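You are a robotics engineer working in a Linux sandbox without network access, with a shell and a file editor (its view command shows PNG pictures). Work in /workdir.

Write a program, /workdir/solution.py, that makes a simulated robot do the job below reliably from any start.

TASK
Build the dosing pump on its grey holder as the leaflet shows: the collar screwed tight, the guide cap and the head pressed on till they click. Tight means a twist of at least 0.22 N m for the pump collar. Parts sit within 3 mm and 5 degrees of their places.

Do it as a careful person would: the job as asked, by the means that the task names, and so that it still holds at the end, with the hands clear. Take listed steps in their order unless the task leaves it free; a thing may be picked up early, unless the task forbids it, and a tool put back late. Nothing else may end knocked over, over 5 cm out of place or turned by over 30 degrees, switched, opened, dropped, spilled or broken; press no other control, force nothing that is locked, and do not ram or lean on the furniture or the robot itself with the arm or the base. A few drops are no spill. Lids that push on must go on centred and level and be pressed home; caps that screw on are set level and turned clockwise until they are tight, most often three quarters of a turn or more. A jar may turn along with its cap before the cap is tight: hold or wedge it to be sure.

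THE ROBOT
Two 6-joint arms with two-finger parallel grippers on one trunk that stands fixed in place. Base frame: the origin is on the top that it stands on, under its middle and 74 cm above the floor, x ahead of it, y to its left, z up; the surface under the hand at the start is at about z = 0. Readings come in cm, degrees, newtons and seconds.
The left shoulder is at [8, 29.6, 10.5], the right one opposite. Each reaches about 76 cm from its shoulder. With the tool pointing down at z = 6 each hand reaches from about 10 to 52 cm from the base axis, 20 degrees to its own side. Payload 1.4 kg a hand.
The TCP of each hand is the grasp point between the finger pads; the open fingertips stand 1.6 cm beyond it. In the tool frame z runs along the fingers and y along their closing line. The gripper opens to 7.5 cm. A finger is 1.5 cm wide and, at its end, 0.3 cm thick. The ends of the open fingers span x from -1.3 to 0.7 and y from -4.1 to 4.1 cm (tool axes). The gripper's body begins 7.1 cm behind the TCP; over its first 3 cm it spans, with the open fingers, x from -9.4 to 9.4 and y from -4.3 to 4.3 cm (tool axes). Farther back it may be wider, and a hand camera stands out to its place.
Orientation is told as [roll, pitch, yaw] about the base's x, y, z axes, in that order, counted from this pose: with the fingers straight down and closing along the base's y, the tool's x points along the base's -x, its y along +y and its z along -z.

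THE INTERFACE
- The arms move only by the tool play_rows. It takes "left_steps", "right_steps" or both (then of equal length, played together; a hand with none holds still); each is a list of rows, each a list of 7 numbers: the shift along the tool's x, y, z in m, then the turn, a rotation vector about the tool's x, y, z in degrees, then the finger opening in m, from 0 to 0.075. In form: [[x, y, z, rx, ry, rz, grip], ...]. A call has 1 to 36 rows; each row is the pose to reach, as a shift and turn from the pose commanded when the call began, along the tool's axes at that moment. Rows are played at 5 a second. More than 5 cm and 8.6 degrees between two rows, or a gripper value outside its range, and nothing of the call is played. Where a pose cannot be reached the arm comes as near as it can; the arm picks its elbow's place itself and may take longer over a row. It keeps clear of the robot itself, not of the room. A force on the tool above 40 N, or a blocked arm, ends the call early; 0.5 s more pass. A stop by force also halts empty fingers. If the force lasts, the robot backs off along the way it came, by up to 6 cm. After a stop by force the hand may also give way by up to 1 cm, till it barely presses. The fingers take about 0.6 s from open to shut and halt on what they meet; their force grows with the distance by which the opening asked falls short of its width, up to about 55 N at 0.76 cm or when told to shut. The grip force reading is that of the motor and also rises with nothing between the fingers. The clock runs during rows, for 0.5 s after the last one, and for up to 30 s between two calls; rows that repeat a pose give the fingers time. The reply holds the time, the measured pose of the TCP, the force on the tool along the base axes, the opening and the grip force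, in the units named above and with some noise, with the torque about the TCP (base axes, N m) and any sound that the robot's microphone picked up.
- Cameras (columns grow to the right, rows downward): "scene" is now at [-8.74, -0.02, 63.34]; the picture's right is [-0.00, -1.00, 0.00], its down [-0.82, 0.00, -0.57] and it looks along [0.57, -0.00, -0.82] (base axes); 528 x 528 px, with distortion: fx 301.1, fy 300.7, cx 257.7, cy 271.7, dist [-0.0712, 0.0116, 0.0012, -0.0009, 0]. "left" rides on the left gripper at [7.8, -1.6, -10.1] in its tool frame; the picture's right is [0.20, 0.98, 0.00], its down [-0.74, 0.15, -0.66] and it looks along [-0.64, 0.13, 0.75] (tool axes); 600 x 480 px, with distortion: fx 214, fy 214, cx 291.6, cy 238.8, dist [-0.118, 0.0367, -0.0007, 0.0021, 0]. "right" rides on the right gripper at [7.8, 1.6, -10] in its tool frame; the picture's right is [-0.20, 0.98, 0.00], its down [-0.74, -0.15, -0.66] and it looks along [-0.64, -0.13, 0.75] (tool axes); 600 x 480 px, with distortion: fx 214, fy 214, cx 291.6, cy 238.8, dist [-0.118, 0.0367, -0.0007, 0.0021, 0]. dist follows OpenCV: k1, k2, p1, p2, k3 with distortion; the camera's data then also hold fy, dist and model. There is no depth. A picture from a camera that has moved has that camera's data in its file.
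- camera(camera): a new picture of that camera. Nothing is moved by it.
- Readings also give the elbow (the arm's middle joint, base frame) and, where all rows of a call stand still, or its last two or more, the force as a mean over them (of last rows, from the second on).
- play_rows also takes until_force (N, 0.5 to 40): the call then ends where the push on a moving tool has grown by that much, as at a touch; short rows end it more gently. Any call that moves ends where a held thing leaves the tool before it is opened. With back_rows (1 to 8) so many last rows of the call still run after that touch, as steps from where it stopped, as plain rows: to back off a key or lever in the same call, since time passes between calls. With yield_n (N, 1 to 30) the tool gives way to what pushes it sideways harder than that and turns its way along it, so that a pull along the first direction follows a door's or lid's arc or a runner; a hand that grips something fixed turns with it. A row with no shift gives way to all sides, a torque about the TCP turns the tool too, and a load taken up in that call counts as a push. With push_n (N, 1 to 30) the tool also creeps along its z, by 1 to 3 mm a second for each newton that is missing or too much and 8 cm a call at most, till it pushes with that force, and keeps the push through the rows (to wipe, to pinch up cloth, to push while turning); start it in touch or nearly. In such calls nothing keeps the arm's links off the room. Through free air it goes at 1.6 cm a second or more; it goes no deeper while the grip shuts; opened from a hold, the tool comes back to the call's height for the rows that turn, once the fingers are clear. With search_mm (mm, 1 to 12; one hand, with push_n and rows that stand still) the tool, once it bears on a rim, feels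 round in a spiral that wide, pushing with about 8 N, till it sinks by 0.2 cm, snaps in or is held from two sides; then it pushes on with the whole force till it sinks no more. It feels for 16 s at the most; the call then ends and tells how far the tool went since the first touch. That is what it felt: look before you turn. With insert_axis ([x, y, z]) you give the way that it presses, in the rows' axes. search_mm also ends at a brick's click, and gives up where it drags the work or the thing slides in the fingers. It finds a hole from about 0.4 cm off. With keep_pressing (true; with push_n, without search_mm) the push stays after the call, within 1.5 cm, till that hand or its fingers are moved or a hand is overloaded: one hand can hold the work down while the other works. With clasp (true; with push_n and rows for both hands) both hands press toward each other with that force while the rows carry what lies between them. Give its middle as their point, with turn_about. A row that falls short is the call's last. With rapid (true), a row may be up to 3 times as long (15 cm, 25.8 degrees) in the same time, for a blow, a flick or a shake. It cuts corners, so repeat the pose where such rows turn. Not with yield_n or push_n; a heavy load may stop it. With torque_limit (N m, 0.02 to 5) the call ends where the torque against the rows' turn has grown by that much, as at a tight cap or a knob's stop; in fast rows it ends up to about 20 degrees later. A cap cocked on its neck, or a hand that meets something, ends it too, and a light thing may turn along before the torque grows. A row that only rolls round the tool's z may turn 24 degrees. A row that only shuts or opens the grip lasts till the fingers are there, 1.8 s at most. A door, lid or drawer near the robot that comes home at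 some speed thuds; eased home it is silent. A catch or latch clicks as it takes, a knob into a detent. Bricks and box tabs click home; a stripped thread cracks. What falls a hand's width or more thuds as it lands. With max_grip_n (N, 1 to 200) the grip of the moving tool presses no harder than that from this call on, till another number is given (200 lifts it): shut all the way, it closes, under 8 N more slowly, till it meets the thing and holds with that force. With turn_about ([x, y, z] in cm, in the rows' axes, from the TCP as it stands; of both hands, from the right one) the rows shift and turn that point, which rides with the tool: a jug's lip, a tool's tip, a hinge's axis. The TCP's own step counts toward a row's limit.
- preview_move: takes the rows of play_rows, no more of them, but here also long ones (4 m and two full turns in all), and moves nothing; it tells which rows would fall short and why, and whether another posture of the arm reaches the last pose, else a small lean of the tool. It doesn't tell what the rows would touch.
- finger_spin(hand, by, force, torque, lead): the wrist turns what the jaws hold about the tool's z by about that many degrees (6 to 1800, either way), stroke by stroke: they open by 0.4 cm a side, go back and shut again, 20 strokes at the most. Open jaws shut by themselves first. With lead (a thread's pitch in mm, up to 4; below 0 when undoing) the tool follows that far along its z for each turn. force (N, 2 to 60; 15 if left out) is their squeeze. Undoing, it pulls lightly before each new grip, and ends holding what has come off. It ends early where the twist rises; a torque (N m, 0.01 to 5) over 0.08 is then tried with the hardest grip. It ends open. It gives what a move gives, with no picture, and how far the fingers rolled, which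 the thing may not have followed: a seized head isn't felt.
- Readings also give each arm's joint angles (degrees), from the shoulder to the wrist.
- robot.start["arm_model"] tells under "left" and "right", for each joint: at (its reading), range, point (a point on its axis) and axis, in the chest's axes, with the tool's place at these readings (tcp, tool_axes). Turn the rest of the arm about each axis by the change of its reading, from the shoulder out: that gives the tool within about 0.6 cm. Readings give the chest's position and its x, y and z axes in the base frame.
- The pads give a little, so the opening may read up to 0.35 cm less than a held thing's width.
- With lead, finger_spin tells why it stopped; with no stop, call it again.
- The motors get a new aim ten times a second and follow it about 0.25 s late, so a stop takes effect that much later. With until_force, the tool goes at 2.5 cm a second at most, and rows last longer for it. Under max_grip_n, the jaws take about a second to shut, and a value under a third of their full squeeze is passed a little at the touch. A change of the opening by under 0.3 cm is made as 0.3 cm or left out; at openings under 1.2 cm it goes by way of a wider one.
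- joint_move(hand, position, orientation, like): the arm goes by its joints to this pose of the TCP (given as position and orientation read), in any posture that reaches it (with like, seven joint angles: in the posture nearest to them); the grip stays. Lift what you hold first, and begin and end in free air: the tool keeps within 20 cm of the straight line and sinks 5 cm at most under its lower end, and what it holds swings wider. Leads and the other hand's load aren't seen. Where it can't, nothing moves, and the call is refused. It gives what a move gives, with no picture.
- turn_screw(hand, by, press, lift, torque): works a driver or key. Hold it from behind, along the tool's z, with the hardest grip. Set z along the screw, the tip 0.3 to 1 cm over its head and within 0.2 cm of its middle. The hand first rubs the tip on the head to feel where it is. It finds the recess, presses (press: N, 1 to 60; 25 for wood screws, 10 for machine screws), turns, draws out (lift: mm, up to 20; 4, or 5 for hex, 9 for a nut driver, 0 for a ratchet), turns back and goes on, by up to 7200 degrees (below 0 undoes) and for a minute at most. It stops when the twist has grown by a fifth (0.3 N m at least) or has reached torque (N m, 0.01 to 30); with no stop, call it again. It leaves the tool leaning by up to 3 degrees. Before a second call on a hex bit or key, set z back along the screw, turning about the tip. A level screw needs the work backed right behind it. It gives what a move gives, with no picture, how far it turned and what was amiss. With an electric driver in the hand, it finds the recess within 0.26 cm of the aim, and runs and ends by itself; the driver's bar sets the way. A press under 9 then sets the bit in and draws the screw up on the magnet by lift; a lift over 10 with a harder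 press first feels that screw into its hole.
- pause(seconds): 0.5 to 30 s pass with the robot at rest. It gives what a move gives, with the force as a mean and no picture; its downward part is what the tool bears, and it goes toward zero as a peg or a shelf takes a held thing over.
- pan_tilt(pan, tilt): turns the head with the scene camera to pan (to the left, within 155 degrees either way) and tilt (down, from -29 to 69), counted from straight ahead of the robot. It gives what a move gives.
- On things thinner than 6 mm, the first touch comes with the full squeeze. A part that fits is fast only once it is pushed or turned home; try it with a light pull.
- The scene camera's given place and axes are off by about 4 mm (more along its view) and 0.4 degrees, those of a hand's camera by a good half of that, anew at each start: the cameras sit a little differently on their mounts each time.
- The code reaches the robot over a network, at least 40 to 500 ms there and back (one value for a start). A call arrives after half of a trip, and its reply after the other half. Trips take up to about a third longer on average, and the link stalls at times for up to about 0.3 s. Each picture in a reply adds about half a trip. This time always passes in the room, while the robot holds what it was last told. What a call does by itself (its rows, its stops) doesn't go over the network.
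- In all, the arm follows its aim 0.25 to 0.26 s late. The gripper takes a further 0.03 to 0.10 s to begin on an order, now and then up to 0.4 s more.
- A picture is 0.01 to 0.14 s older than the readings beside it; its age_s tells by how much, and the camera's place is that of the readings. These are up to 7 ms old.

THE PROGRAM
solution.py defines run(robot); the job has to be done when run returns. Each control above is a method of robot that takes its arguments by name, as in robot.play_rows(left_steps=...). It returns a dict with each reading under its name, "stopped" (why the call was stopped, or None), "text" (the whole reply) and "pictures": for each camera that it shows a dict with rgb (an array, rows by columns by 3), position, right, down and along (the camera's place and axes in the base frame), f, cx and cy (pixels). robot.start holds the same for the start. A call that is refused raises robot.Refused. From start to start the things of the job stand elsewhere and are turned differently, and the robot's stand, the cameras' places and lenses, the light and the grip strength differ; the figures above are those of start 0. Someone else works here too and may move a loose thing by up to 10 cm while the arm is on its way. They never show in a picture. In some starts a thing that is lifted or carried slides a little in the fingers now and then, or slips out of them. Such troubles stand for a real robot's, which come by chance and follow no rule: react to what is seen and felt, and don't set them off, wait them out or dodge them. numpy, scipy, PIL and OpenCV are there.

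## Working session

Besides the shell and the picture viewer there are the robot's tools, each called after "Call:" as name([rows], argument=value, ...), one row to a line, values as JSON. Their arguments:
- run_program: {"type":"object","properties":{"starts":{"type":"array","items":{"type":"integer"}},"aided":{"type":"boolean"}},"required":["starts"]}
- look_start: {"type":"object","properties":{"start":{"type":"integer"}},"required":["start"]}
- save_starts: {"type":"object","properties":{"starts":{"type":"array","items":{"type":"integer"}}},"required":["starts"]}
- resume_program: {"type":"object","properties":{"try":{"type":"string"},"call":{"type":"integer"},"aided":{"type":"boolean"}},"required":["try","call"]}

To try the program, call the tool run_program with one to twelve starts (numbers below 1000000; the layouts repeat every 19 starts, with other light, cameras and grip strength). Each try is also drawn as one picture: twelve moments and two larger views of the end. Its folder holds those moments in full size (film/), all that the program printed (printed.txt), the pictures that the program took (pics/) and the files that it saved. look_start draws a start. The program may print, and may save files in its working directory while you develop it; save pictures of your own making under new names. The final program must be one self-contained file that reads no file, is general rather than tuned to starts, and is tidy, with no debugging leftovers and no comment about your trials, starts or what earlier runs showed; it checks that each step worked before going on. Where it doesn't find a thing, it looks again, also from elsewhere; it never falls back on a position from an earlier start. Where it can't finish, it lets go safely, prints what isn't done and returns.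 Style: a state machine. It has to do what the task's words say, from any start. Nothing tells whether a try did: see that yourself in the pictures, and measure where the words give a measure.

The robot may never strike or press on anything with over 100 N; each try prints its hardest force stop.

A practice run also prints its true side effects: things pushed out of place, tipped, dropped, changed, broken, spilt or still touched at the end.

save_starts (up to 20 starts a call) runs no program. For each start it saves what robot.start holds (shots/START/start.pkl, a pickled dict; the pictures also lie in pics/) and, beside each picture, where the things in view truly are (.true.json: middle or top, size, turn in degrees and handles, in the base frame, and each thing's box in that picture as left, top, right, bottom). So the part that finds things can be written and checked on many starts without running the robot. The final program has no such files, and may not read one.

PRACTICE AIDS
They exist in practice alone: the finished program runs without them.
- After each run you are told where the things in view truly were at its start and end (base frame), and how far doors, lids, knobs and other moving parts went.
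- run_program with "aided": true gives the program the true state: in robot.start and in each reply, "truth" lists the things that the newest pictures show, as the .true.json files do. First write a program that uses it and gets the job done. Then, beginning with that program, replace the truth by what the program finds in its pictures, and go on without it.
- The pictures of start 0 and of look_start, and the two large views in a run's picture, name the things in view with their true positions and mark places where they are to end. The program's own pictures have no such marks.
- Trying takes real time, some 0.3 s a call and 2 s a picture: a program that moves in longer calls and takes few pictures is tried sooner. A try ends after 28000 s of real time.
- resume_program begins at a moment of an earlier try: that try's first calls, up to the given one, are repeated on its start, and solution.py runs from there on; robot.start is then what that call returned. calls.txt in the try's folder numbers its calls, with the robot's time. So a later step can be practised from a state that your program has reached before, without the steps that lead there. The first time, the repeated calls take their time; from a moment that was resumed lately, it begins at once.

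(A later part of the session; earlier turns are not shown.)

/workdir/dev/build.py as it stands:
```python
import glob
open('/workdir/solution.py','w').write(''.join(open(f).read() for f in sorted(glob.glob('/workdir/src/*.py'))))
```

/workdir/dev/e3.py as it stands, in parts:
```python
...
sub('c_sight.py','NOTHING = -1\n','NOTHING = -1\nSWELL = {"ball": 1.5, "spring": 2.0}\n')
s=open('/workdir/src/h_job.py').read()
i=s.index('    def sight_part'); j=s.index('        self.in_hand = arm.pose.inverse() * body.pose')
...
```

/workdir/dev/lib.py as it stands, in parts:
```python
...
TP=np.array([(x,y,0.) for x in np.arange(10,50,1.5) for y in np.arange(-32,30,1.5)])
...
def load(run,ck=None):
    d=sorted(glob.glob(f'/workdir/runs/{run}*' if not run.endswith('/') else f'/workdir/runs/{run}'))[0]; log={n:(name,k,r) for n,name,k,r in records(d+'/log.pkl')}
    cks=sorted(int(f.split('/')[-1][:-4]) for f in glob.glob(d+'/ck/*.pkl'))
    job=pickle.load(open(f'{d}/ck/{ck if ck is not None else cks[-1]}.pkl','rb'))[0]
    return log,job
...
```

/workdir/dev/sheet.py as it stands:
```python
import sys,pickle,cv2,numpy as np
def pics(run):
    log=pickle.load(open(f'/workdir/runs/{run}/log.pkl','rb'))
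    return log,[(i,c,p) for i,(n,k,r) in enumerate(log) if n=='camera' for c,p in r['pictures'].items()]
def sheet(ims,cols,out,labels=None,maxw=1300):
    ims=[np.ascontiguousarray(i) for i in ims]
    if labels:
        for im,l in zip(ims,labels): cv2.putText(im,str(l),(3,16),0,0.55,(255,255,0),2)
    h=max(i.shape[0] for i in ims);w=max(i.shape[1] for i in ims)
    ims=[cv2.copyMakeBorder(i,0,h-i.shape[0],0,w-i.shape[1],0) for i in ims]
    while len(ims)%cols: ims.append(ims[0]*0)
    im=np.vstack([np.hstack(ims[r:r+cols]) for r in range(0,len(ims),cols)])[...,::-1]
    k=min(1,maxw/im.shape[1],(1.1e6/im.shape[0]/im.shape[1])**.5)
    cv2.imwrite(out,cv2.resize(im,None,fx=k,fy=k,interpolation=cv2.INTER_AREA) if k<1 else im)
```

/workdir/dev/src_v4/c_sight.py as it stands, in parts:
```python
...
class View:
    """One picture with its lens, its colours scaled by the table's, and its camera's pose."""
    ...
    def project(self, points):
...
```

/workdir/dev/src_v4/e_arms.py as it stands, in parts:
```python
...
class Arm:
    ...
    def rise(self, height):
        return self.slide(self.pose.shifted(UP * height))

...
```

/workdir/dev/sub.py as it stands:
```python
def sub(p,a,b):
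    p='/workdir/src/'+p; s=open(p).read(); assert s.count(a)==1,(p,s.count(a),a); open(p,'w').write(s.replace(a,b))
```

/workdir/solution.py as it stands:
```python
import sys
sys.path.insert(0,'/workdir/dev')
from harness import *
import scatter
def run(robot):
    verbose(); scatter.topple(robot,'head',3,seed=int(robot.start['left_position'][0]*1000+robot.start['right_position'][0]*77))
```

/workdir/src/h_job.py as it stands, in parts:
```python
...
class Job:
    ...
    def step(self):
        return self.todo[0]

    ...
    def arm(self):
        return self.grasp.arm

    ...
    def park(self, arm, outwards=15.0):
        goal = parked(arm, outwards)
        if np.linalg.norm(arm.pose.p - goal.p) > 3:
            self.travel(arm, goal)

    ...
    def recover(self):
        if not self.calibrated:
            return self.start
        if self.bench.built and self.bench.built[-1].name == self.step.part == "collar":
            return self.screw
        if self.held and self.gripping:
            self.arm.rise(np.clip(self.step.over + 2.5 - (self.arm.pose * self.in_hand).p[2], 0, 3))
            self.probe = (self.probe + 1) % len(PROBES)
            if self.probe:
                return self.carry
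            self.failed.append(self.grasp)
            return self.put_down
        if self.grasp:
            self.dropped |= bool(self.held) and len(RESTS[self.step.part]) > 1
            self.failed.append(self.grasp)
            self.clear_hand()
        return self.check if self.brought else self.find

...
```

```bash
cd /workdir/dev && cat > /tmp/x.py <<'E'
from sub import sub
sub('h_job.py','''            self.arm.rise(np.clip(self.step.over + 2.5 - (self.arm.pose * self.in_hand).p[2], 0, 3))
''','''            try:
                self.arm.rise(np.clip(self.step.over + 2.5 - (self.arm.pose * self.in_hand).p[2], 0, 3))
            except Setback:  # the idle hand may be in the way
                self.park(self.watcher)
''')
E
PYTHONPATH=. python /tmp/x.py; cd ../runs; sed -n '/piston: LET FALL/,$p' 042_start99/out.txt | cut -c1-200 | grep -v "slide err\|nudge err\|anchor" | head -60
```

```text
piston: LET FALL true [37.2, 0.2, 5.0] tilt 0 z [1.2, 8.8]
== 452 t=661.6 cpu=151/414 recover_piston
  grip (2.6,) 2.6 0.0
== 453 t=663.7 cpu=151/414 check_piston
  built piston [-0.01 -0.01  9.25] tilt 0.7 yaw -89.8 0.38 true [37.2, 0.2, 5.0] tilt 0 z [1.2, 8.8]
piston: it is not on the pump
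== 456 t=667.5 cpu=153/414 find_piston
  scan 1 cap(48,-26) head(36,-15) coll(38,-25)
== 459 t=677.7 cpu=155/414 look_around_piston
  scan 9 cap(48,-26) head(36,-15) coll(38,-25) pist(47,36)
== 479 t=711.0 cpu=247/423 inspect_piston
piston: it is not where it was seen
== 481 t=744.9 cpu=249/423 recover_piston
== 481 t=744.9 cpu=249/423 check_piston
  built piston [-0.   -0.01  9.17] tilt 0.7 yaw -89.8 0.36 true [37.2, 0.2, 5.0] tilt 0 z [1.2, 8.8]
piston: it is not on the pump
== 485 t=755.3 cpu=252/423 find_piston
  scan 1 cap(48,-26) head(36,-15) coll(38,-25)
== 488 t=765.5 cpu=253/423 look_around_piston
  scan 9 cap(48,-26) head(36,-15) coll(38,-25) pist(44,36)
== 507 t=798.5 cpu=341/446 inspect_piston
piston: it is not where it was seen
== 509 t=832.2 cpu=343/446 recover_piston
== 509 t=832.2 cpu=343/446 check_piston
  built piston [0.01 0.   9.05] tilt 1.8 yaw -89.8 0.53 true [37.2, 0.2, 5.0] tilt 0 z [1.2, 8.8]
piston: it is not on the pump
== 513 t=842.5 cpu=345/446 find_piston
  scan 1 cap(48,-26) head(36,-15) coll(38,-25)
== 516 t=852.6 cpu=347/446 look_around_piston
  scan 9 cap(48,-26) head(36,-15) coll(38,-25) pist(55,37)
== 535 t=886.4 cpu=432/505 inspect_piston
piston: it is not where it was seen
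== 537 t=920.1 cpu=434/505 recover_piston
== 537 t=920.1 cpu=434/505 check_piston
  built piston [0.01 0.01 8.95] tilt 3.0 yaw -89.8 0.41 true [37.2, 0.2, 5.0] tilt 0 z [1.2, 8.8]
piston: it is not on the pump
== 542 t=931.0 cpu=436/505 find_piston
  scan 1 cap(48,-26) head(36,-15) coll(38,-25)
== 545 t=941.1 cpu=437/505 look_around_piston
  scan 9 cap(48,-26) head(36,-15) coll(38,-25)
piston: it is nowhere to be seen
== 564 t=973.2 cpu=535/541 recover_piston
== 564 t=973.2 cpu=535/541 check_piston
  built piston [-0.    0.01  9.12] tilt 1.6 yaw -89.8 0.41 true [37.2, 0.2, 5.0] tilt 0 z [1.2, 8.8]
piston: it is not on the pump
== 568 t=1010.6 cpu=538/541 find_piston
Not done: piston, collar, cap, head
```

```bash
cd /workdir && python dev/build.py && python dev/unused.py; awk 'length>120' solution.py | head; python -m py_compile solution.py && echo ok; cp solution.py dev/solution_v2.py
```

```text
unused ['_']
undefined []
edges {'spacing'}
ok
```

Call:
run_program(starts=[208,209,210,211,212,213,214,215], aided=false)

```text
start 208: the program ran to its end; ended at 890 s after 566 calls; force stops 0; side effects: none; picture: runs/046_start208/film.png
truly, at the start (base frame, cm): gasket middle [37.7, 12.2, 1.9], turned -91.0 degrees; pump barrel middle [29.9, 24.6, 4.2], turned 83.0 degrees; valve ball middle [48.6, 21.1, 0.8], turned -112.0 degrees; ball cage middle [14.0, 12.2, 0.9], turned 89.0 degrees; pump spring middle [28.2, -9.0, 1.5], turned 139.0 degrees; piston middle [42.0, -9.1, 3.8], turned 33.0 degrees; pump collar middle [27.7, -17.5, 1.1], turned 104.0 degrees; guide cap middle [42.9, -1.8, 1.0], turned 118.0 degrees; pump head middle [42.2, -20.6, 1.5], turned 126.0 degrees; blue dish soap bottle middle [41.0, 35.0, 6.9], turned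 -83.0 degrees; green screw cap middle [30.5, 36.0, 1.8], turned -90.0 degrees; blue nozzle middle [27.5, 42.0, 0.9], turned -90.0 degrees; yellow nozzle middle [28.5, 48.0, 0.9], turned -90.0 degrees; leaflet middle [62.1, -7.6, 13.3], turned -90.0 degrees; green dust cover middle [27.5, 55.0, 1.3], turned -90.0 degrees; leaflet middle [61.9, 59.0, 13.3], turned -90.0 degrees
truly, at the end (base frame, cm): pump barrel middle [33.0, 0.0, 6.0], turned 21.0 degrees; piston middle [33.1, 0.0, 11.6], turned 44.0 degrees; pump collar middle [33.0, 0.0, 7.9], turned 114.0 degrees; guide cap middle [33.0, 0.0, 10.3], turned -174.0 degrees; pump head middle [33.1, -2.4, 15.4], turned -89.0 degrees; green screw cap middle [30.5, 36.0, 1.8], turned -90.0 degrees; blue nozzle middle [27.5, 42.0, 0.9], turned -90.0 degrees; blue dish soap bottle middle [41.0, 35.0, 6.9], turned -83.0 degrees; yellow nozzle middle [28.5, 48.0, 0.9], turned -90.0 degrees
barrel: it is not where it was seen

start 209: the program ran to its end; ended at 940 s after 564 calls; force stops 0; side effects: none; picture: runs/046_start209/film.png
truly, at the start (base frame, cm): gasket middle [38.6, 12.5, 1.9], turned -97.0 degrees; pump barrel middle [32.3, 24.0, 4.2], turned 87.0 degrees; valve ball middle [33.7, 7.1, 0.8], turned 131.0 degrees; ball cage middle [40.0, 6.3, 0.9], turned 180.0 degrees; pump spring middle [46.0, 2.5, 1.5], turned 0.0 degrees; piston middle [38.9, -17.6, 3.8], turned -49.0 degrees; pump collar middle [31.6, -24.0, 1.1], turned 85.0 degrees; guide cap middle [23.2, -10.1, 1.0], turned -100.0 degrees; pump head middle [46.2, -11.6, 1.5], turned 69.0 degrees; blue dish soap bottle middle [41.0, 35.0, 6.9], turned -83.0 degrees; green screw cap middle [30.5, 36.0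, 1.8], turned -90.0 degrees; blue nozzle middle [27.5, 42.0, 0.9], turned -90.0 degrees; yellow nozzle middle [28.5, 48.0, 0.9], turned -90.0 degrees; leaflet middle [62.8, 1.1, 13.3], turned -91.0 degrees; green dust cover middle [27.5, 55.0, 1.3], turned -90.0 degrees; leaflet middle [61.9, 59.0, 13.3], turned -90.0 degrees
truly, at the end (base frame, cm): piston middle [33.0, 0.1, 11.6], turned -22.0 degrees; pump collar middle [33.0, 0.0, 7.9], turned 113.0 degrees; guide cap middle [32.9, 0.1, 10.3], turned -101.0 degrees; pump head middle [33.0, -2.4, 15.4], turned -90.0 degrees; green screw cap middle [30.5, 36.0, 1.8], turned -90.0 degrees; blue nozzle middle [27.5, 42.0, 0.9], turned -90.0 degrees; blue dish soap bottle middle [41.0, 35.0, 6.9], turned -83.0 degrees; yellow nozzle middle [28.5, 48.0, 0.9], turned -90.0 degrees; green dust cover middle [27.5, 55.0, 1.3], turned -90.0 degrees
spring: it is not where it was seen
spring: it is not where it was seen

start 210: the program ran to its end; ended at 854 s after 506 calls; force stops 0; side effects: none; picture: runs/046_start210/film.png
truly, at the start (base frame, cm): gasket middle [39.6, 12.5, 1.9], turned -92.0 degrees; pump barrel middle [18.1, 0.9, 4.2], turned -112.0 degrees; valve ball middle [41.6, 0.0, 0.8], turned 138.0 degrees; ball cage middle [27.9, 19.2, 0.9], turned -38.0 degrees; pump spring middle [39.7, -27.2, 1.5], turned -90.0 degrees; piston middle [35.3, 21.1, 3.8], turned 69.0 degrees; pump collar middle [18.4, -7.7, 1.1], turned -86.0 degrees; guide cap middle [17.3, -16.0, 1.0], turned 149.0 degrees; pump head middle [35.4, -14.2, 1.5], turned 70.0 degrees; blue dish soap bottle middle [41.0, 35.0, 6.9], turned -83.0 degrees; green screw cap middle [30.5, 36.0, 1.8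], turned -90.0 degrees; blue nozzle middle [27.5, 42.0, 0.9], turned -90.0 degrees; leaflet middle [61.2, -12.0, 13.3], turned -91.0 degrees; yellow nozzle middle [28.5, 48.0, 0.9], turned -90.0 degrees; green dust cover middle [27.5, 55.0, 1.3], turned -90.0 degrees; leaflet middle [61.9, 59.0, 13.3], turned -90.0 degrees
truly, at the end (base frame, cm): pump barrel middle [33.0, 0.1, 6.0], turned -92.0 degrees; piston middle [33.0, 0.1, 11.6], turned 36.0 degrees; pump collar middle [33.0, 0.0, 7.9], turned -107.0 degrees; guide cap middle [33.0, 0.1, 10.3], turned -152.0 degrees; pump head middle [33.0, -2.4, 15.4], turned -89.0 degrees; green screw cap middle [30.5, 36.0, 1.8], turned -90.0 degrees; blue nozzle middle [27.5, 42.0, 0.9], turned -90.0 degrees; blue dish soap bottle middle [41.0, 35.0, 6.9], turned -83.0 degrees; yellow nozzle middle [28.5, 48.0, 0.9], turned -90.0 degrees

start 211: the program ran to its end; ended at 857 s after 489 calls; force stops 0; side effects: none; picture: runs/046_start211/film.png
truly, at the start (base frame, cm): gasket middle [39.5, 12.7, 1.9], turned -94.0 degrees; pump barrel middle [44.3, 5.3, 4.2], turned 69.0 degrees; valve ball middle [24.1, 23.1, 0.8], turned 61.0 degrees; ball cage middle [31.7, -9.5, 0.9], turned 1.0 degrees; pump spring middle [38.6, 21.4, 1.5], turned -97.0 degrees; piston middle [31.9, -26.8, 3.8], turned -95.0 degrees; pump collar middle [40.5, -11.4, 1.1], turned -77.0 degrees; guide cap middle [40.9, -29.6, 1.0], turned 165.0 degrees; pump head middle [24.5, -19.0, 1.5], turned 135.0 degrees; green screw cap middle [30.5, 36.0, 1.8], turned -90.0 degrees; blue dish soap bottle middle [41.0, 35.0, 6.9], turned -83.0 degrees; blue nozzle middle [27.5, 42.0, 0.9], turned -90.0 degrees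; yellow nozzle middle [28.5, 48.0, 0.9], turned -90.0 degrees; green dust cover middle [27.5, 55.0, 1.3], turned -90.0 degrees; leaflet middle [61.2, -2.4, 13.3], turned -96.0 degrees; leaflet middle [61.9, 59.0, 13.3], turned -90.0 degrees
truly, at the end (base frame, cm): piston middle [33.1, -0.1, 11.6], turned -56.0 degrees; pump collar middle [33.0, 0.0, 7.9], turned -63.0 degrees; guide cap middle [33.0, -0.1, 10.3], turned -147.0 degrees; pump head middle [33.1, -2.6, 15.5], turned -90.0 degrees; green screw cap middle [30.5, 36.0, 1.8], turned -90.0 degrees; blue nozzle middle [27.5, 42.0, 0.9], turned -90.0 degrees; blue dish soap bottle middle [41.0, 35.0, 6.9], turned -83.0 degrees; yellow nozzle middle [28.5, 48.0, 0.9], turned -90.0 degrees
cage: it does not go down
spring: it is not where it was seen

start 212: the program ran to its end; ended at 795 s after 480 calls; force stops 1, the hardest at 40 N; side effects: none; picture: runs/046_start212/film.png
truly, at the start (base frame, cm): gasket middle [33.6, 6.9, 1.9], turned -90.0 degrees; pump barrel middle [18.8, 27.7, 4.2], turned -63.0 degrees; valve ball middle [33.6, 24.4, 0.8], turned -135.0 degrees; ball cage middle [42.4, -4.3, 0.9], turned 164.0 degrees; pump spring middle [43.9, -10.8, 1.5], turned -39.0 degrees; piston middle [13.4, -6.6, 3.8], turned -77.0 degrees; pump collar middle [42.1, 6.9, 1.1], turned -3.0 degrees; guide cap middle [25.8, -16.5, 1.0], turned 11.0 degrees; pump head middle [38.2, -23.2, 1.5], turned 173.0 degrees; blue dish soap bottle middle [36.0, 30.0, 6.9], turned -83.0 degrees; green screw cap middle [25.5, 31.0, 1.8], turned -90.0 degrees; blue nozzle middle [22.5, 37.0, 0.9], turned -90.0 degrees; yellow nozzle middle [23.5, 43.0, 0.9], turned -90.0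 degrees; leaflet middle [56.9, -9.0, 13.3], turned -90.0 degrees; green dust cover middle [22.5, 50.0, 1.3], turned -90.0 degrees; leaflet middle [56.9, 54.0, 13.3], turned -90.0 degrees
truly, at the end (base frame, cm): pump barrel middle [28.0, -5.0, 6.0], turned -86.0 degrees; piston middle [28.0, -5.0, 11.6], turned -109.0 degrees; pump collar middle [28.0, -5.0, 7.9], turned -36.0 degrees; guide cap middle [28.0, -5.0, 10.3], turned 26.0 degrees; pump head middle [28.0, -7.4, 15.4], turned -89.0 degrees; blue dish soap bottle middle [36.0, 30.0, 6.9], turned -83.0 degrees; green screw cap middle [25.5, 31.0, 1.8], turned -90.0 degrees; blue nozzle middle [22.5, 37.0, 0.9], turned -90.0 degrees; yellow nozzle middle [23.5, 43.0, 0.9], turned -90.0 degrees; green dust cover middle [22.5, 50.0, 1.3], turned -90.0 degrees; leaflet middle [56.9, 54.0, 13.3], turned -90.0 degrees; green dish soap bottle middle [37.0, 70.0, 6.9], turned -99.0 degrees; leaflet middle [56.9, -9.0, 13.3], turned -90.0 degrees

start 213: the program ran to its end; ended at 842 s after 504 calls; force stops 0; side effects: none; picture: runs/046_start213/film.png
truly, at the start (base frame, cm): gasket middle [38.7, 12.5, 1.9], turned -90.0 degrees; pump barrel middle [21.9, 5.8, 4.2], turned -36.0 degrees; valve ball middle [42.7, 17.9, 0.8], turned 176.0 degrees; ball cage middle [49.9, 21.1, 0.9], turned 158.0 degrees; pump spring middle [23.1, -0.9, 1.5], turned 117.0 degrees; piston middle [47.1, 3.7, 3.8], turned 70.0 degrees; pump collar middle [36.8, -25.5, 1.1], turned 90.0 degrees; guide cap middle [47.3, -26.0, 1.0], turned 104.0 degrees; pump head middle [37.9, -13.9, 1.5], turned 24.0 degrees; blue dish soap bottle middle [41.0, 35.0, 6.9], turned -83.0 degrees; green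 screw cap middle [30.5, 36.0, 1.8], turned -90.0 degrees; blue nozzle middle [27.5, 42.0, 0.9], turned -90.0 degrees; yellow nozzle middle [28.5, 48.0, 0.9], turned -90.0 degrees; leaflet middle [62.0, -5.0, 13.3], turned -91.0 degrees; green dust cover middle [27.5, 55.0, 1.3], turned -90.0 degrees; leaflet middle [61.9, 59.0, 13.3], turned -90.0 degrees
truly, at the end (base frame, cm): piston middle [33.0, -0.1, 11.6], turned 53.0 degrees; pump collar middle [33.0, 0.0, 7.9], turned 121.0 degrees; guide cap middle [33.0, -0.1, 10.3], turned 148.0 degrees; pump head middle [33.0, -2.6, 15.4], turned -89.0 degrees; green screw cap middle [30.5, 36.0, 1.8], turned -90.0 degrees; blue nozzle middle [27.5, 42.0, 0.9], turned -90.0 degrees; blue dish soap bottle middle [41.0, 35.0, 6.9], turned -83.0 degrees; yellow nozzle middle [28.5, 48.0, 0.9], turned -90.0 degrees

start 214: the program ran to its end; ended at 871 s after 460 calls; force stops 0; side effects: none; picture: runs/046_start214/film.png
truly, at the start (base frame, cm): gasket middle [38.7, 12.5, 1.9], turned -90.0 degrees; pump barrel middle [26.8, 21.7, 4.2], turned -51.0 degrees; valve ball middle [45.0, 1.1, 0.8], turned 69.0 degrees; ball cage middle [19.0, 10.2, 0.9], turned -63.0 degrees; pump spring middle [32.0, -11.8, 1.5], turned 49.0 degrees; piston middle [23.4, -26.9, 3.8], turned -7.0 degrees; pump collar middle [21.7, -9.5, 1.1], turned 117.0 degrees; guide cap middle [42.0, -10.7, 1.0], turned 45.0 degrees; pump head middle [44.1, -29.7, 1.5], turned 120.0 degrees; blue dish soap bottle middle [41.0, 35.0, 6.9], turned -83.0 degrees; green screw cap middle [30.5, 36.0, 1.8], turned -90.0 degrees; blue nozzle middle [27.5, 42.0, 0.9], turned -90.0 degrees; yellow nozzle middle [28.5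, 48.0, 0.9], turned -90.0 degrees; leaflet middle [60.7, -0.7, 13.3], turned -92.0 degrees; green dust cover middle [27.5, 55.0, 1.3], turned -90.0 degrees; leaflet middle [61.9, 59.0, 13.3], turned -90.0 degrees
truly, at the end (base frame, cm): piston middle [33.0, -0.1, 11.6], turned -17.0 degrees; pump collar middle [33.0, 0.0, 7.9], turned 47.0 degrees; guide cap middle [33.0, -0.1, 10.3], turned 63.0 degrees; pump head middle [33.0, -2.5, 15.4], turned -90.0 degrees; green screw cap middle [30.5, 36.0, 1.8], turned -90.0 degrees; blue nozzle middle [27.5, 42.0, 0.9], turned -90.0 degrees; blue dish soap bottle middle [41.0, 35.0, 6.9], turned -83.0 degrees; yellow nozzle middle [28.5, 48.0, 0.9], turned -90.0 degrees

start 215: the program ran to its end; ended at 741 s after 447 calls; force stops 0; side effects: none; picture: runs/046_start215/film.png
truly, at the start (base frame, cm): gasket middle [38.7, 7.5, 1.9], turned -90.0 degrees; pump barrel middle [35.6, 14.5, 4.2], turned -21.0 degrees; valve ball middle [27.6, 20.2, 0.8], turned 78.0 degrees; ball cage middle [21.0, 3.8, 0.9], turned -30.0 degrees; pump spring middle [34.1, -26.8, 1.5], turned 9.0 degrees; piston middle [32.4, -34.1, 3.8], turned 134.0 degrees; pump collar middle [23.8, -20.2, 1.1], turned 114.0 degrees; guide cap middle [42.9, -19.3, 1.0], turned -37.0 degrees; pump head middle [15.5, -15.7, 1.5], turned -84.0 degrees; blue dish soap bottle middle [40.9, 29.9, 6.9], turned -83.0 degrees; green screw cap middle [30.5, 31.0, 1.8], turned -90.0 degrees; blue nozzle middle [27.5, 37.0, 0.9], turned -90.0 degrees; yellow nozzle middle [28.5, 43.0, 0.9], turned -90.0 degrees; green dust cover middle [27.5, 50.0, 1.3], turned -90.0 degrees; leaflet middle [61.8, -7.1, 13.3], turned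 -88.0 degrees; leaflet middle [61.9, 54.0, 13.3], turned -90.0 degrees
truly, at the end (base frame, cm): pump barrel middle [33.0, -5.0, 6.0], turned -45.0 degrees; piston middle [33.0, -5.0, 11.6], turned -179.0 degrees; pump collar middle [33.0, -5.0, 7.9], turned 161.0 degrees; guide cap middle [33.0, -5.0, 10.3], turned -10.0 degrees; pump head middle [33.0, -7.5, 15.4], turned -90.0 degrees; blue nozzle middle [27.5, 37.0, 0.9], turned -90.0 degrees; green screw cap middle [30.5, 31.0, 1.8], turned -90.0 degrees; yellow nozzle middle [28.5, 43.0, 0.9], turned -90.0 degrees; blue dish soap bottle middle [40.9, 29.9, 6.9], turned -83.0 degrees; green dust cover middle [27.5, 50.0, 1.3], turned -90.0 degrees; green dish soap bottle middle [42.0, 70.0, 6.9], turned -99.0 degrees
```

View /workdir/runs/046_start211/film.png

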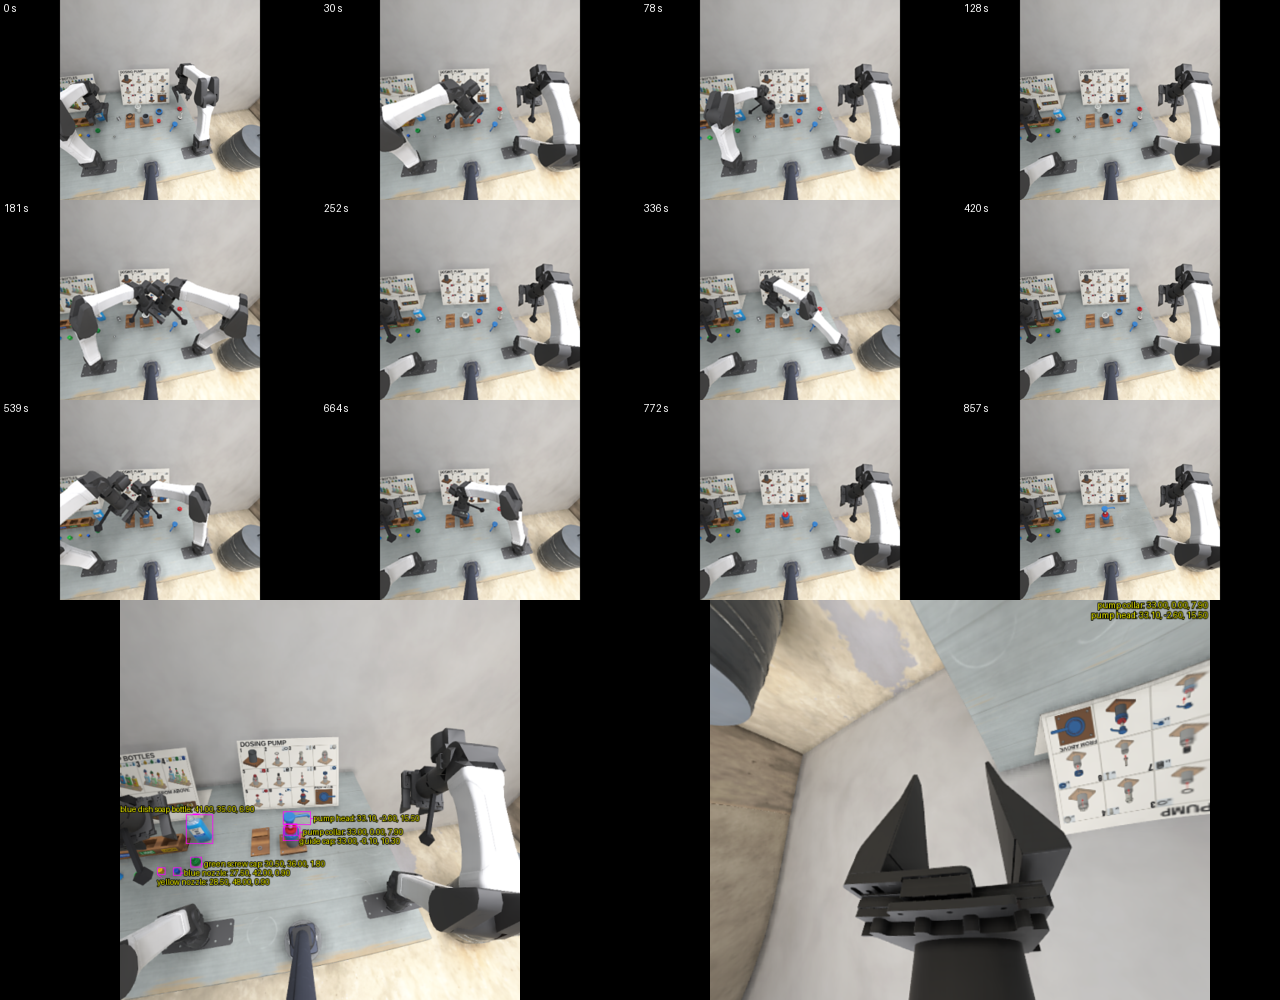

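```bash
cd /workdir/runs && grep -h "stroke" 040_start8[0-7]/out.txt | awk '{print $4, $6}' | awk '$1>0.35' | tr '\n' ';'; echo; grep -h -i "heard" 040_start8[0-3]/out.txt | cut -c1-140 | sort | sed 's/\[[0-9]* play_rows\]//' | sort | uniq -c | sort -rn | head
```

```text
0.37 0.07;0.39 0.07;0.40 0.07;0.38 0.07;0.37 0.07;0.36 0.07;0.48 0.07;0.40 0.07;0.46 0.07;0.48 0.08;0.44 0.06;0.39 0.07;0.38 0.07;0.53 0.07;0.39 0.07;0.42 0.07;0.37 0.09;0.48 0.09;0.41 0.10;0.37 0.10;0.37 0.10;0.37 0.10;0.36 0.10;0.37 0.10;0.46 0.10;
      8     None ['heard: snap']
```

Call:
run_program(starts=[216,217,218,219,220,221,222,223], aided=false)

```text
start 216: the program ran to its end; ended at 762 s after 501 calls; force stops 0; side effects: none; picture: runs/047_start216/film.png
truly, at the start (base frame, cm): gasket middle [34.1, 7.5, 1.9], turned -89.0 degrees; pump barrel middle [10.6, -1.0, 4.2], turned 103.0 degrees; valve ball middle [27.7, 23.5, 0.8], turned -18.0 degrees; ball cage middle [31.9, 17.0, 0.9], turned 91.0 degrees; pump spring middle [34.8, -26.7, 1.5], turned -138.0 degrees; piston middle [42.0, 13.3, 3.8], turned -19.0 degrees; pump collar middle [14.9, -11.0, 1.1], turned 7.0 degrees; guide cap middle [23.3, -17.5, 1.0], turned 148.0 degrees; pump head middle [39.4, -11.4, 1.5], turned 170.0 degrees; blue dish soap bottle middle [36.0, 30.0, 6.9], turned -83.0 degrees; green screw cap middle [25.5, 31.0, 1.8], turned -90.0 degrees; blue nozzle middle [22.5, 37.0, 0.9], turned -90.0 degrees; yellow nozzle middle [23.5, 43.0, 0.9], turned -90.0 degrees; leaflet middle [56.9, -9.0, 13.3], turned -90.0 degrees; green dust cover middle [22.5, 50.0, 1.3], turned -90.0 degrees; leaflet middle [56.9, 54.0, 13.3], turned -90.0 degrees
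truly, at the end (base frame, cm): piston middle [28.0, -4.9, 11.6], turned -50.0 degrees; pump collar middle [28.0, -5.0, 7.9], turned 25.0 degrees; guide cap middle [27.9, -5.0, 10.3], turned 162.0 degrees; pump head middle [28.0, -7.4, 15.4], turned -89.0 degrees; blue dish soap bottle middle [36.0, 30.0, 6.9], turned -83.0 degrees; green screw cap middle [25.5, 31.0, 1.8], turned -90.0 degrees; blue nozzle middle [22.5, 37.0, 0.9], turned -90.0 degrees; yellow nozzle middle [23.5, 43.0, 0.9], turned -90.0 degrees; green dust cover middle [22.5, 50.0, 1.3], turned -90.0 degrees; leaflet middle [56.9, 54.0, 13.3], turned -90.0 degrees; green dish soap bottle middle [37.0, 70.0, 6.9], turned -99.0 degrees; leaflet middle [56.9, -9.0, 13.3], turned -90.0 degrees

start 217: the program ran to its end; ended at 877 s after 509 calls; force stops 0; side effects: none; picture: runs/047_start217/film.png
truly, at the start (base frame, cm): gasket middle [38.7, 11.9, 1.9], turned -91.0 degrees; pump barrel middle [17.4, 14.9, 4.2], turned 72.0 degrees; valve ball middle [46.0, 4.7, 0.8], turned 101.0 degrees; ball cage middle [48.5, 21.5, 0.9], turned 106.0 degrees; pump spring middle [29.9, -19.9, 1.5], turned 120.0 degrees; piston middle [23.5, 1.7, 3.8], turned -130.0 degrees; pump collar middle [24.2, -12.4, 1.1], turned 83.0 degrees; guide cap middle [40.8, -10.2, 1.0], turned -66.0 degrees; pump head middle [38.8, -32.7, 1.5], turned -6.0 degrees; green screw cap middle [30.5, 36.0, 1.8], turned -90.0 degrees; blue dish soap bottle middle [41.0, 35.0, 6.9], turned -83.0 degrees; blue nozzle middle [27.5, 42.0, 0.9], turned -90.0 degrees; yellow nozzle middle [28.5, 48.0, 0.9], turned -90.0 degrees; green dust cover middle [27.5, 55.0, 1.3], turned -90.0 degrees; leaflet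 middle [60.8, -9.3, 13.3], turned -92.0 degrees; leaflet middle [61.9, 59.0, 13.3], turned -90.0 degrees
truly, at the end (base frame, cm): pump barrel middle [33.0, 0.0, 6.0], turned 122.0 degrees; piston middle [33.1, 0.0, 11.6], turned -125.0 degrees; pump collar middle [33.0, 0.0, 7.9], turned 78.0 degrees; guide cap middle [33.0, 0.0, 10.3], turned -48.0 degrees; pump head middle [33.1, -2.5, 15.4], turned -90.0 degrees; green screw cap middle [30.5, 36.0, 1.8], turned -90.0 degrees; blue nozzle middle [27.5, 42.0, 0.9], turned -90.0 degrees; blue dish soap bottle middle [41.0, 35.0, 6.9], turned -83.0 degrees; yellow nozzle middle [28.5, 48.0, 0.9], turned -90.0 degrees

start 218: the program ran to its end; ended at 808 s after 470 calls; force stops 0; side effects: none; picture: runs/047_start218/film.png
truly, at the start (base frame, cm): gasket middle [38.7, 12.5, 1.9], turned -90.0 degrees; pump barrel middle [21.6, 13.2, 4.2], turned -176.0 degrees; valve ball middle [44.1, -5.4, 0.8], turned 142.0 degrees; ball cage middle [43.0, 4.5, 0.9], turned -42.0 degrees; pump spring middle [40.3, -29.9, 1.5], turned -4.0 degrees; piston middle [40.3, -22.3, 3.8], turned -175.0 degrees; pump collar middle [24.1, -16.9, 1.1], turned -51.0 degrees; guide cap middle [21.4, -2.4, 1.0], turned -19.0 degrees; pump head middle [37.9, -6.7, 1.5], turned 66.0 degrees; green screw cap middle [30.5, 36.0, 1.8], turned -90.0 degrees; blue dish soap bottle middle [41.0, 35.0, 6.9], turned -83.0 degrees; blue nozzle middle [27.5, 42.0, 0.9], turned -90.0 degrees; yellow nozzle middle [28.5, 48.0, 0.9], turned -90.0 degrees; green dust cover middle [27.5, 55.0, 1.3], turned -90.0 degrees; leaflet middle [62.7, 5.8, 13.3], turned -89.0 degrees; leaflet middle [61.9, 59.0, 13.3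], turned -90.0 degrees
truly, at the end (base frame, cm): piston middle [33.0, -0.1, 11.6], turned -138.0 degrees; pump collar middle [33.0, 0.0, 7.9], turned -44.0 degrees; guide cap middle [33.0, -0.1, 10.3], turned -31.0 degrees; pump head middle [33.1, -2.6, 15.4], turned -90.0 degrees; green screw cap middle [30.5, 36.0, 1.8], turned -90.0 degrees; blue nozzle middle [27.5, 42.0, 0.9], turned -90.0 degrees; blue dish soap bottle middle [41.0, 35.0, 6.9], turned -83.0 degrees; yellow nozzle middle [28.5, 48.0, 0.9], turned -90.0 degrees

start 219: the program ran to its end; ended at 819 s after 515 calls; force stops 0; side effects: none; picture: runs/047_start219/film.png
truly, at the start (base frame, cm): gasket middle [38.0, 13.2, 1.9], turned -85.0 degrees; pump barrel middle [47.0, 7.6, 4.2], turned 153.0 degrees; valve ball middle [47.0, 27.9, 0.8], turned -73.0 degrees; ball cage middle [35.2, 24.2, 0.9], turned 60.0 degrees; pump spring middle [17.6, -19.2, 1.5], turned 71.0 degrees; piston middle [43.8, -4.1, 3.8], turned 133.0 degrees; pump collar middle [32.7, -13.4, 1.1], turned -142.0 degrees; guide cap middle [23.6, 5.1, 1.0], turned 174.0 degrees; pump head middle [43.7, -22.2, 1.5], turned 162.0 degrees; blue dish soap bottle middle [41.0, 35.0, 6.9], turned -83.0 degrees; green screw cap middle [30.5, 36.0, 1.8], turned -90.0 degrees; blue nozzle middle [27.5, 42.0, 0.9], turned -90.0 degrees; yellow nozzle middle [28.5, 48.0, 0.9], turned -90.0 degrees; leaflet middle [62.1, -5.6, 13.3], turned -89.0 degrees; green dust cover middle [27.5, 55.0, 1.3], turned -90.0 degrees; leaflet middle [61.9, 59.0, 13.3], turned -90.0 degrees
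truly, at the end (base frame, cm): piston middle [33.1, 0.0, 11.6], turned 141.0 degrees; pump collar middle [33.0, 0.0, 7.9], turned -130.0 degrees; guide cap middle [33.0, 0.0, 10.3], turned -180.0 degrees; pump head middle [33.1, -2.5, 15.4], turned -90.0 degrees; green screw cap middle [30.5, 36.0, 1.8], turned -90.0 degrees; blue nozzle middle [27.5, 42.0, 0.9], turned -90.0 degrees; blue dish soap bottle middle [41.0, 35.0, 6.9], turned -83.0 degrees; yellow nozzle middle [28.5, 48.0, 0.9], turned -90.0 degrees
spring: it is not where it was seen

start 220: the program ran to its end; ended at 849 s after 500 calls; force stops 0; side effects: none; picture: runs/047_start220/film.png
truly, at the start (base frame, cm): gasket middle [38.8, 7.5, 1.9], turned -94.0 degrees; pump barrel middle [23.5, 6.8, 4.2], turned -108.0 degrees; valve ball middle [45.1, -8.8, 0.8], turned 13.0 degrees; ball cage middle [33.6, 19.7, 0.9], turned -133.0 degrees; pump spring middle [47.7, 12.0, 1.5], turned -63.0 degrees; piston middle [27.3, 17.5, 3.8], turned 70.0 degrees; pump collar middle [31.2, -17.7, 1.1], turned -8.0 degrees; guide cap middle [22.5, -25.8, 1.0], turned -58.0 degrees; pump head middle [46.1, -26.1, 1.5], turned 82.0 degrees; blue dish soap bottle middle [40.9, 30.0, 6.9], turned -83.0 degrees; green screw cap middle [30.5, 31.0, 1.8], turned -90.0 degrees; blue nozzle middle [27.5, 37.0, 0.9], turned -90.0 degrees; yellow nozzle middle [28.5, 43.0, 0.9], turned -90.0 degrees; green dust cover middle [27.5, 50.0, 1.3], turned -90.0 degrees; leaflet middle [62.7, -10.1, 13.3], turned -90.0 degrees; leaflet middle [61.9, 54.0, 13.3], turned -90.0 degrees
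truly, at the end (base frame, cm): pump barrel middle [33.0, -5.0, 6.0], turned -111.0 degrees; piston middle [33.0, -5.1, 11.6], turned 45.0 degrees; pump collar middle [33.0, -5.0, 7.9], turned 1.0 degrees; guide cap middle [33.0, -5.0, 10.3], turned 31.0 degrees; pump head middle [33.0, -7.5, 15.4], turned -90.0 degrees; blue nozzle middle [27.5, 37.0, 0.9], turned -90.0 degrees; green screw cap middle [30.5, 31.0, 1.8], turned -90.0 degrees; yellow nozzle middle [28.5, 43.0, 0.9], turned -90.0 degrees; blue dish soap bottle middle [40.9, 30.0, 6.9], turned -83.0 degrees; green dust cover middle [27.5, 50.0, 1.3], turned -90.0 degrees; green dish soap bottle middle [42.0, 70.0, 6.9], turned -99.0 degrees
cage: it is not where it was seen

start 221: the program ran to its end; ended at 847 s after 494 calls; force stops 0; side effects: none; picture: runs/047_start221/film.png
truly, at the start (base frame, cm): gasket middle [39.2, 12.5, 1.9], turned -89.0 degrees; pump barrel middle [45.9, 5.1, 4.2], turned -89.0 degrees; valve ball middle [35.3, 18.7, 0.8], turned 119.0 degrees; ball cage middle [23.8, 16.8, 0.9], turned 52.0 degrees; pump spring middle [38.5, -27.8, 1.5], turned -11.0 degrees; piston middle [43.5, -0.9, 3.8], turned 108.0 degrees; pump collar middle [20.9, 1.7, 1.1], turned 108.0 degrees; guide cap middle [43.2, -9.2, 1.0], turned -148.0 degrees; pump head middle [31.3, -19.1, 1.5], turned -90.0 degrees; blue dish soap bottle middle [41.0, 35.0, 6.9], turned -83.0 degrees; green screw cap middle [30.5, 36.0, 1.8], turned -90.0 degrees; blue nozzle middle [27.5, 42.0, 0.9], turned -90.0 degrees; yellow nozzle middle [28.5, 48.0, 0.9], turned -90.0 degrees; leaflet middle [61.6, -3.7, 13.3], turned -89.0 degrees; green dust cover middle [27.5, 55.0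, 1.3], turned -90.0 degrees; leaflet middle [61.9, 59.0, 13.3], turned -90.0 degrees
truly, at the end (base frame, cm): piston middle [33.0, 0.0, 11.6], turned 116.0 degrees; pump collar middle [33.0, 0.0, 7.9], turned 113.0 degrees; guide cap middle [33.0, 0.0, 10.3], turned -129.0 degrees; pump head middle [33.0, -2.5, 15.4], turned -90.0 degrees; green screw cap middle [30.5, 36.0, 1.8], turned -90.0 degrees; blue nozzle middle [27.5, 42.0, 0.9], turned -90.0 degrees; blue dish soap bottle middle [41.0, 35.0, 6.9], turned -83.0 degrees; yellow nozzle middle [28.5, 48.0, 0.9], turned -90.0 degrees
spring: no grasp reaches it

start 222: the program ran to its end; ended at 786 s after 515 calls; force stops 0; side effects: none; picture: runs/047_start222/film.png
truly, at the start (base frame, cm): gasket middle [37.9, 12.2, 1.9], turned -93.0 degrees; pump barrel middle [46.2, 2.4, 4.2], turned 59.0 degrees; valve ball middle [32.2, 19.6, 0.8], turned 72.0 degrees; ball cage middle [32.0, 21.9, 0.9], turned -100.0 degrees; pump spring middle [23.0, -3.6, 1.5], turned 20.0 degrees; piston middle [39.6, -26.2, 3.8], turned -4.0 degrees; pump collar middle [43.6, -11.4, 1.1], turned 6.0 degrees; guide cap middle [32.1, -27.6, 1.0], turned 7.0 degrees; pump head middle [27.3, -17.3, 1.5], turned -35.0 degrees; blue dish soap bottle middle [41.0, 35.0, 6.9], turned -83.0 degrees; green screw cap middle [30.5, 36.0, 1.8], turned -90.0 degrees; blue nozzle middle [27.5, 42.0, 0.9], turned -90.0 degrees; yellow nozzle middle [28.5, 48.0, 0.9], turned -90.0 degrees; leaflet middle [61.9, -4.0, 13.3], turned -90.0 degrees; green dust cover middle [27.5, 55.0, 1.3], turned -90.0 degrees; leaflet middle [61.9, 59.0, 13.3], turned -90.0 degrees
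truly, at the end (base frame, cm): pump barrel middle [33.0, 0.0, 6.0], turned 44.0 degrees; piston middle [33.0, 0.0, 11.6], turned 34.0 degrees; pump collar middle [33.0, 0.0, 7.9], turned 21.0 degrees; guide cap middle [33.0, 0.0, 10.3], turned 49.0 degrees; pump head middle [33.1, -2.5, 15.4], turned -89.0 degrees; green screw cap middle [30.5, 36.0, 1.8], turned -90.0 degrees; blue nozzle middle [27.5, 42.0, 0.9], turned -90.0 degrees; blue dish soap bottle middle [41.0, 35.0, 6.9], turned -83.0 degrees; yellow nozzle middle [28.5, 48.0, 0.9], turned -90.0 degrees
ball: it is not where it was seen

start 223: the program ran to its end; ended at 748 s after 472 calls; force stops 1, the hardest at 40 N; side effects: none; picture: runs/047_start223/film.png
truly, at the start (base frame, cm): gasket middle [38.5, 12.3, 1.9], turned -92.0 degrees; pump barrel middle [26.8, 5.5, 4.2], turned -115.0 degrees; valve ball middle [23.1, 17.5, 0.8], turned 39.0 degrees; ball cage middle [35.0, 29.9, 0.9], turned 49.0 degrees; pump spring middle [46.8, 3.8, 1.5], turned 10.0 degrees; piston middle [41.4, -12.2, 3.8], turned 167.0 degrees; pump collar middle [35.8, -20.6, 1.1], turned -178.0 degrees; guide cap middle [29.8, -28.5, 1.0], turned 85.0 degrees; pump head middle [18.7, 2.6, 1.5], turned 90.0 degrees; green screw cap middle [30.5, 36.0, 1.8], turned -90.0 degrees; blue dish soap bottle middle [41.0, 35.0, 6.9], turned -83.0 degrees; blue nozzle middle [27.5, 42.0, 0.9], turned -90.0 degrees; yellow nozzle middle [28.5, 48.0, 0.9], turned -90.0 degrees; green dust cover middle [27.5, 55.0, 1.3], turned -90.0 degrees; leaflet middle [61.7, -4.8, 13.3], turned -90.0 degrees; leaflet middle [61.9, 59.0, 13.3], turned -90.0 degrees
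truly, at the end (base frame, cm): piston middle [33.1, -0.1, 11.6], turned -172.0 degrees; pump collar middle [33.0, 0.0, 7.9], turned -155.0 degrees; guide cap middle [33.1, 0.0, 10.3], turned 127.0 degrees; pump head middle [33.2, -2.6, 15.4], turned -90.0 degrees; green screw cap middle [30.5, 36.0, 1.8], turned -90.0 degrees; blue nozzle middle [27.5, 42.0, 0.9], turned -90.0 degrees; blue dish soap bottle middle [41.0, 35.0, 6.9], turned -83.0 degrees; yellow nozzle middle [28.5, 48.0, 0.9], turned -90.0 degrees
head: it is not where it was seen
```

```bash
cd /workdir/dev && cat > /tmp/w.py <<'E'
from lib import *
ims=[];lab=[]
for d in sorted(glob.glob('/workdir/runs/04[67]_start*')):
    s=int(d[-3:]); ax=np.array([28,-5,0.]) if s in(212,216) else np.array([33,-5,0.]) if s in(215,220) else np.array([33,0,0.])
    got=[]
    for f in sorted(glob.glob(d+'/pics/*.json')):
        if 'scene' in f or 'true' in f: continue
        j=json.load(open(f)); j=j.get('camera',j) if isinstance(j.get('camera'),dict) else j
        p=np.array(j['position'],float)
        if np.linalg.norm((p-ax)[:2])<5.5 and 15<p[2]<20.5:
            j['rgb']=cv2.imread(f[:-5]+'.png')[...,::-1]; v=View(j,TP); u=v.project(ax+8*UP).astype(int)
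            im=cv2.copyMakeBorder(j['rgb'],90,90,90,90,0)[u[1]+15:u[1]+165,u[0]+15:u[0]+165]
            if im.shape[:2]==(150,150): got.append(im)
    print(s,len(got),end='; ')
    got=got[-3:]+[np.zeros((150,150,3),np.uint8)]*(3-len(got[-3:]))
    ims+=got; lab+=[s,'','']
sheet(ims,9,'/workdir/view/a.png',lab)
E
PYTHONPATH=.:$PYTHONPATH python /tmp/w.py
```

```text
208 3; 209 3; 210 3; 211 3; 212 3; 213 3; 214 3; 215 3; 216 3; 217 3; 218 3; 219 3; 220 3; 221 3; 222 3; 223 3; 
```

View /workdir/view/a.png

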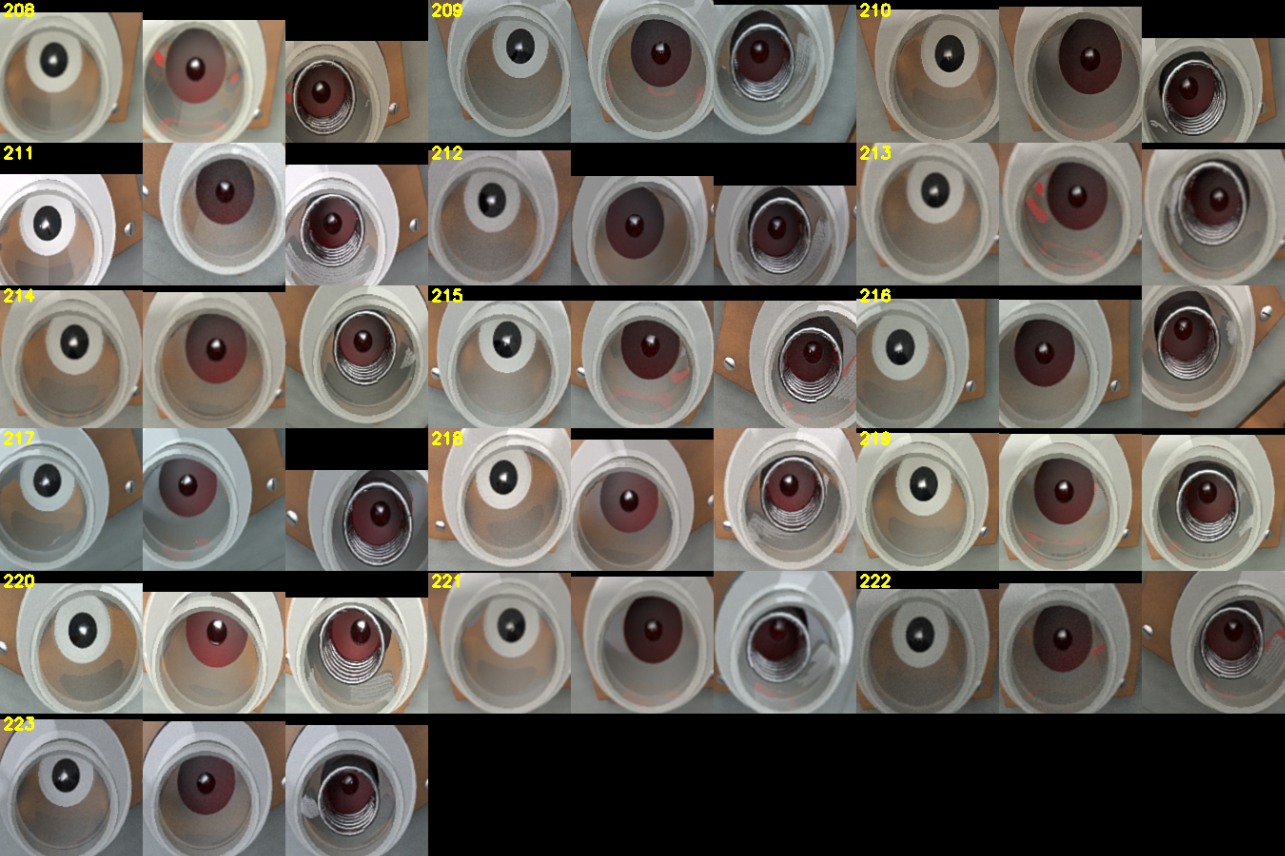

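```bash
cd /workdir && cmp solution.py runs/047_start223/solution.py && cmp solution.py runs/046_start208/solution.py && echo same; grep -nE "open\(|pickle|truth|imwrite|sys\.|os\.|print\(" solution.py; grep -niE "#.*(trial|practice|debug|todo|run [0-9]|start [0-9])" solution.py; wc -l solution.py; cat runs/04[67]_*/printed.txt | sort | uniq -c
```

```text
same
1891:        print(f"{self.step.part if self.todo else 'end'}: {setback}")
2375:        print("Not done:", ", ".join(step.part for step in self.todo) or "parking the arms")
2387 solution.py
      1 ball: it is not where it was seen
      1 barrel: it is not where it was seen
      1 cage: it does not go down
      1 cage: it is not where it was seen
      1 head: it is not where it was seen
      4 spring: it is not where it was seen
      1 spring: no grasp reaches it
```

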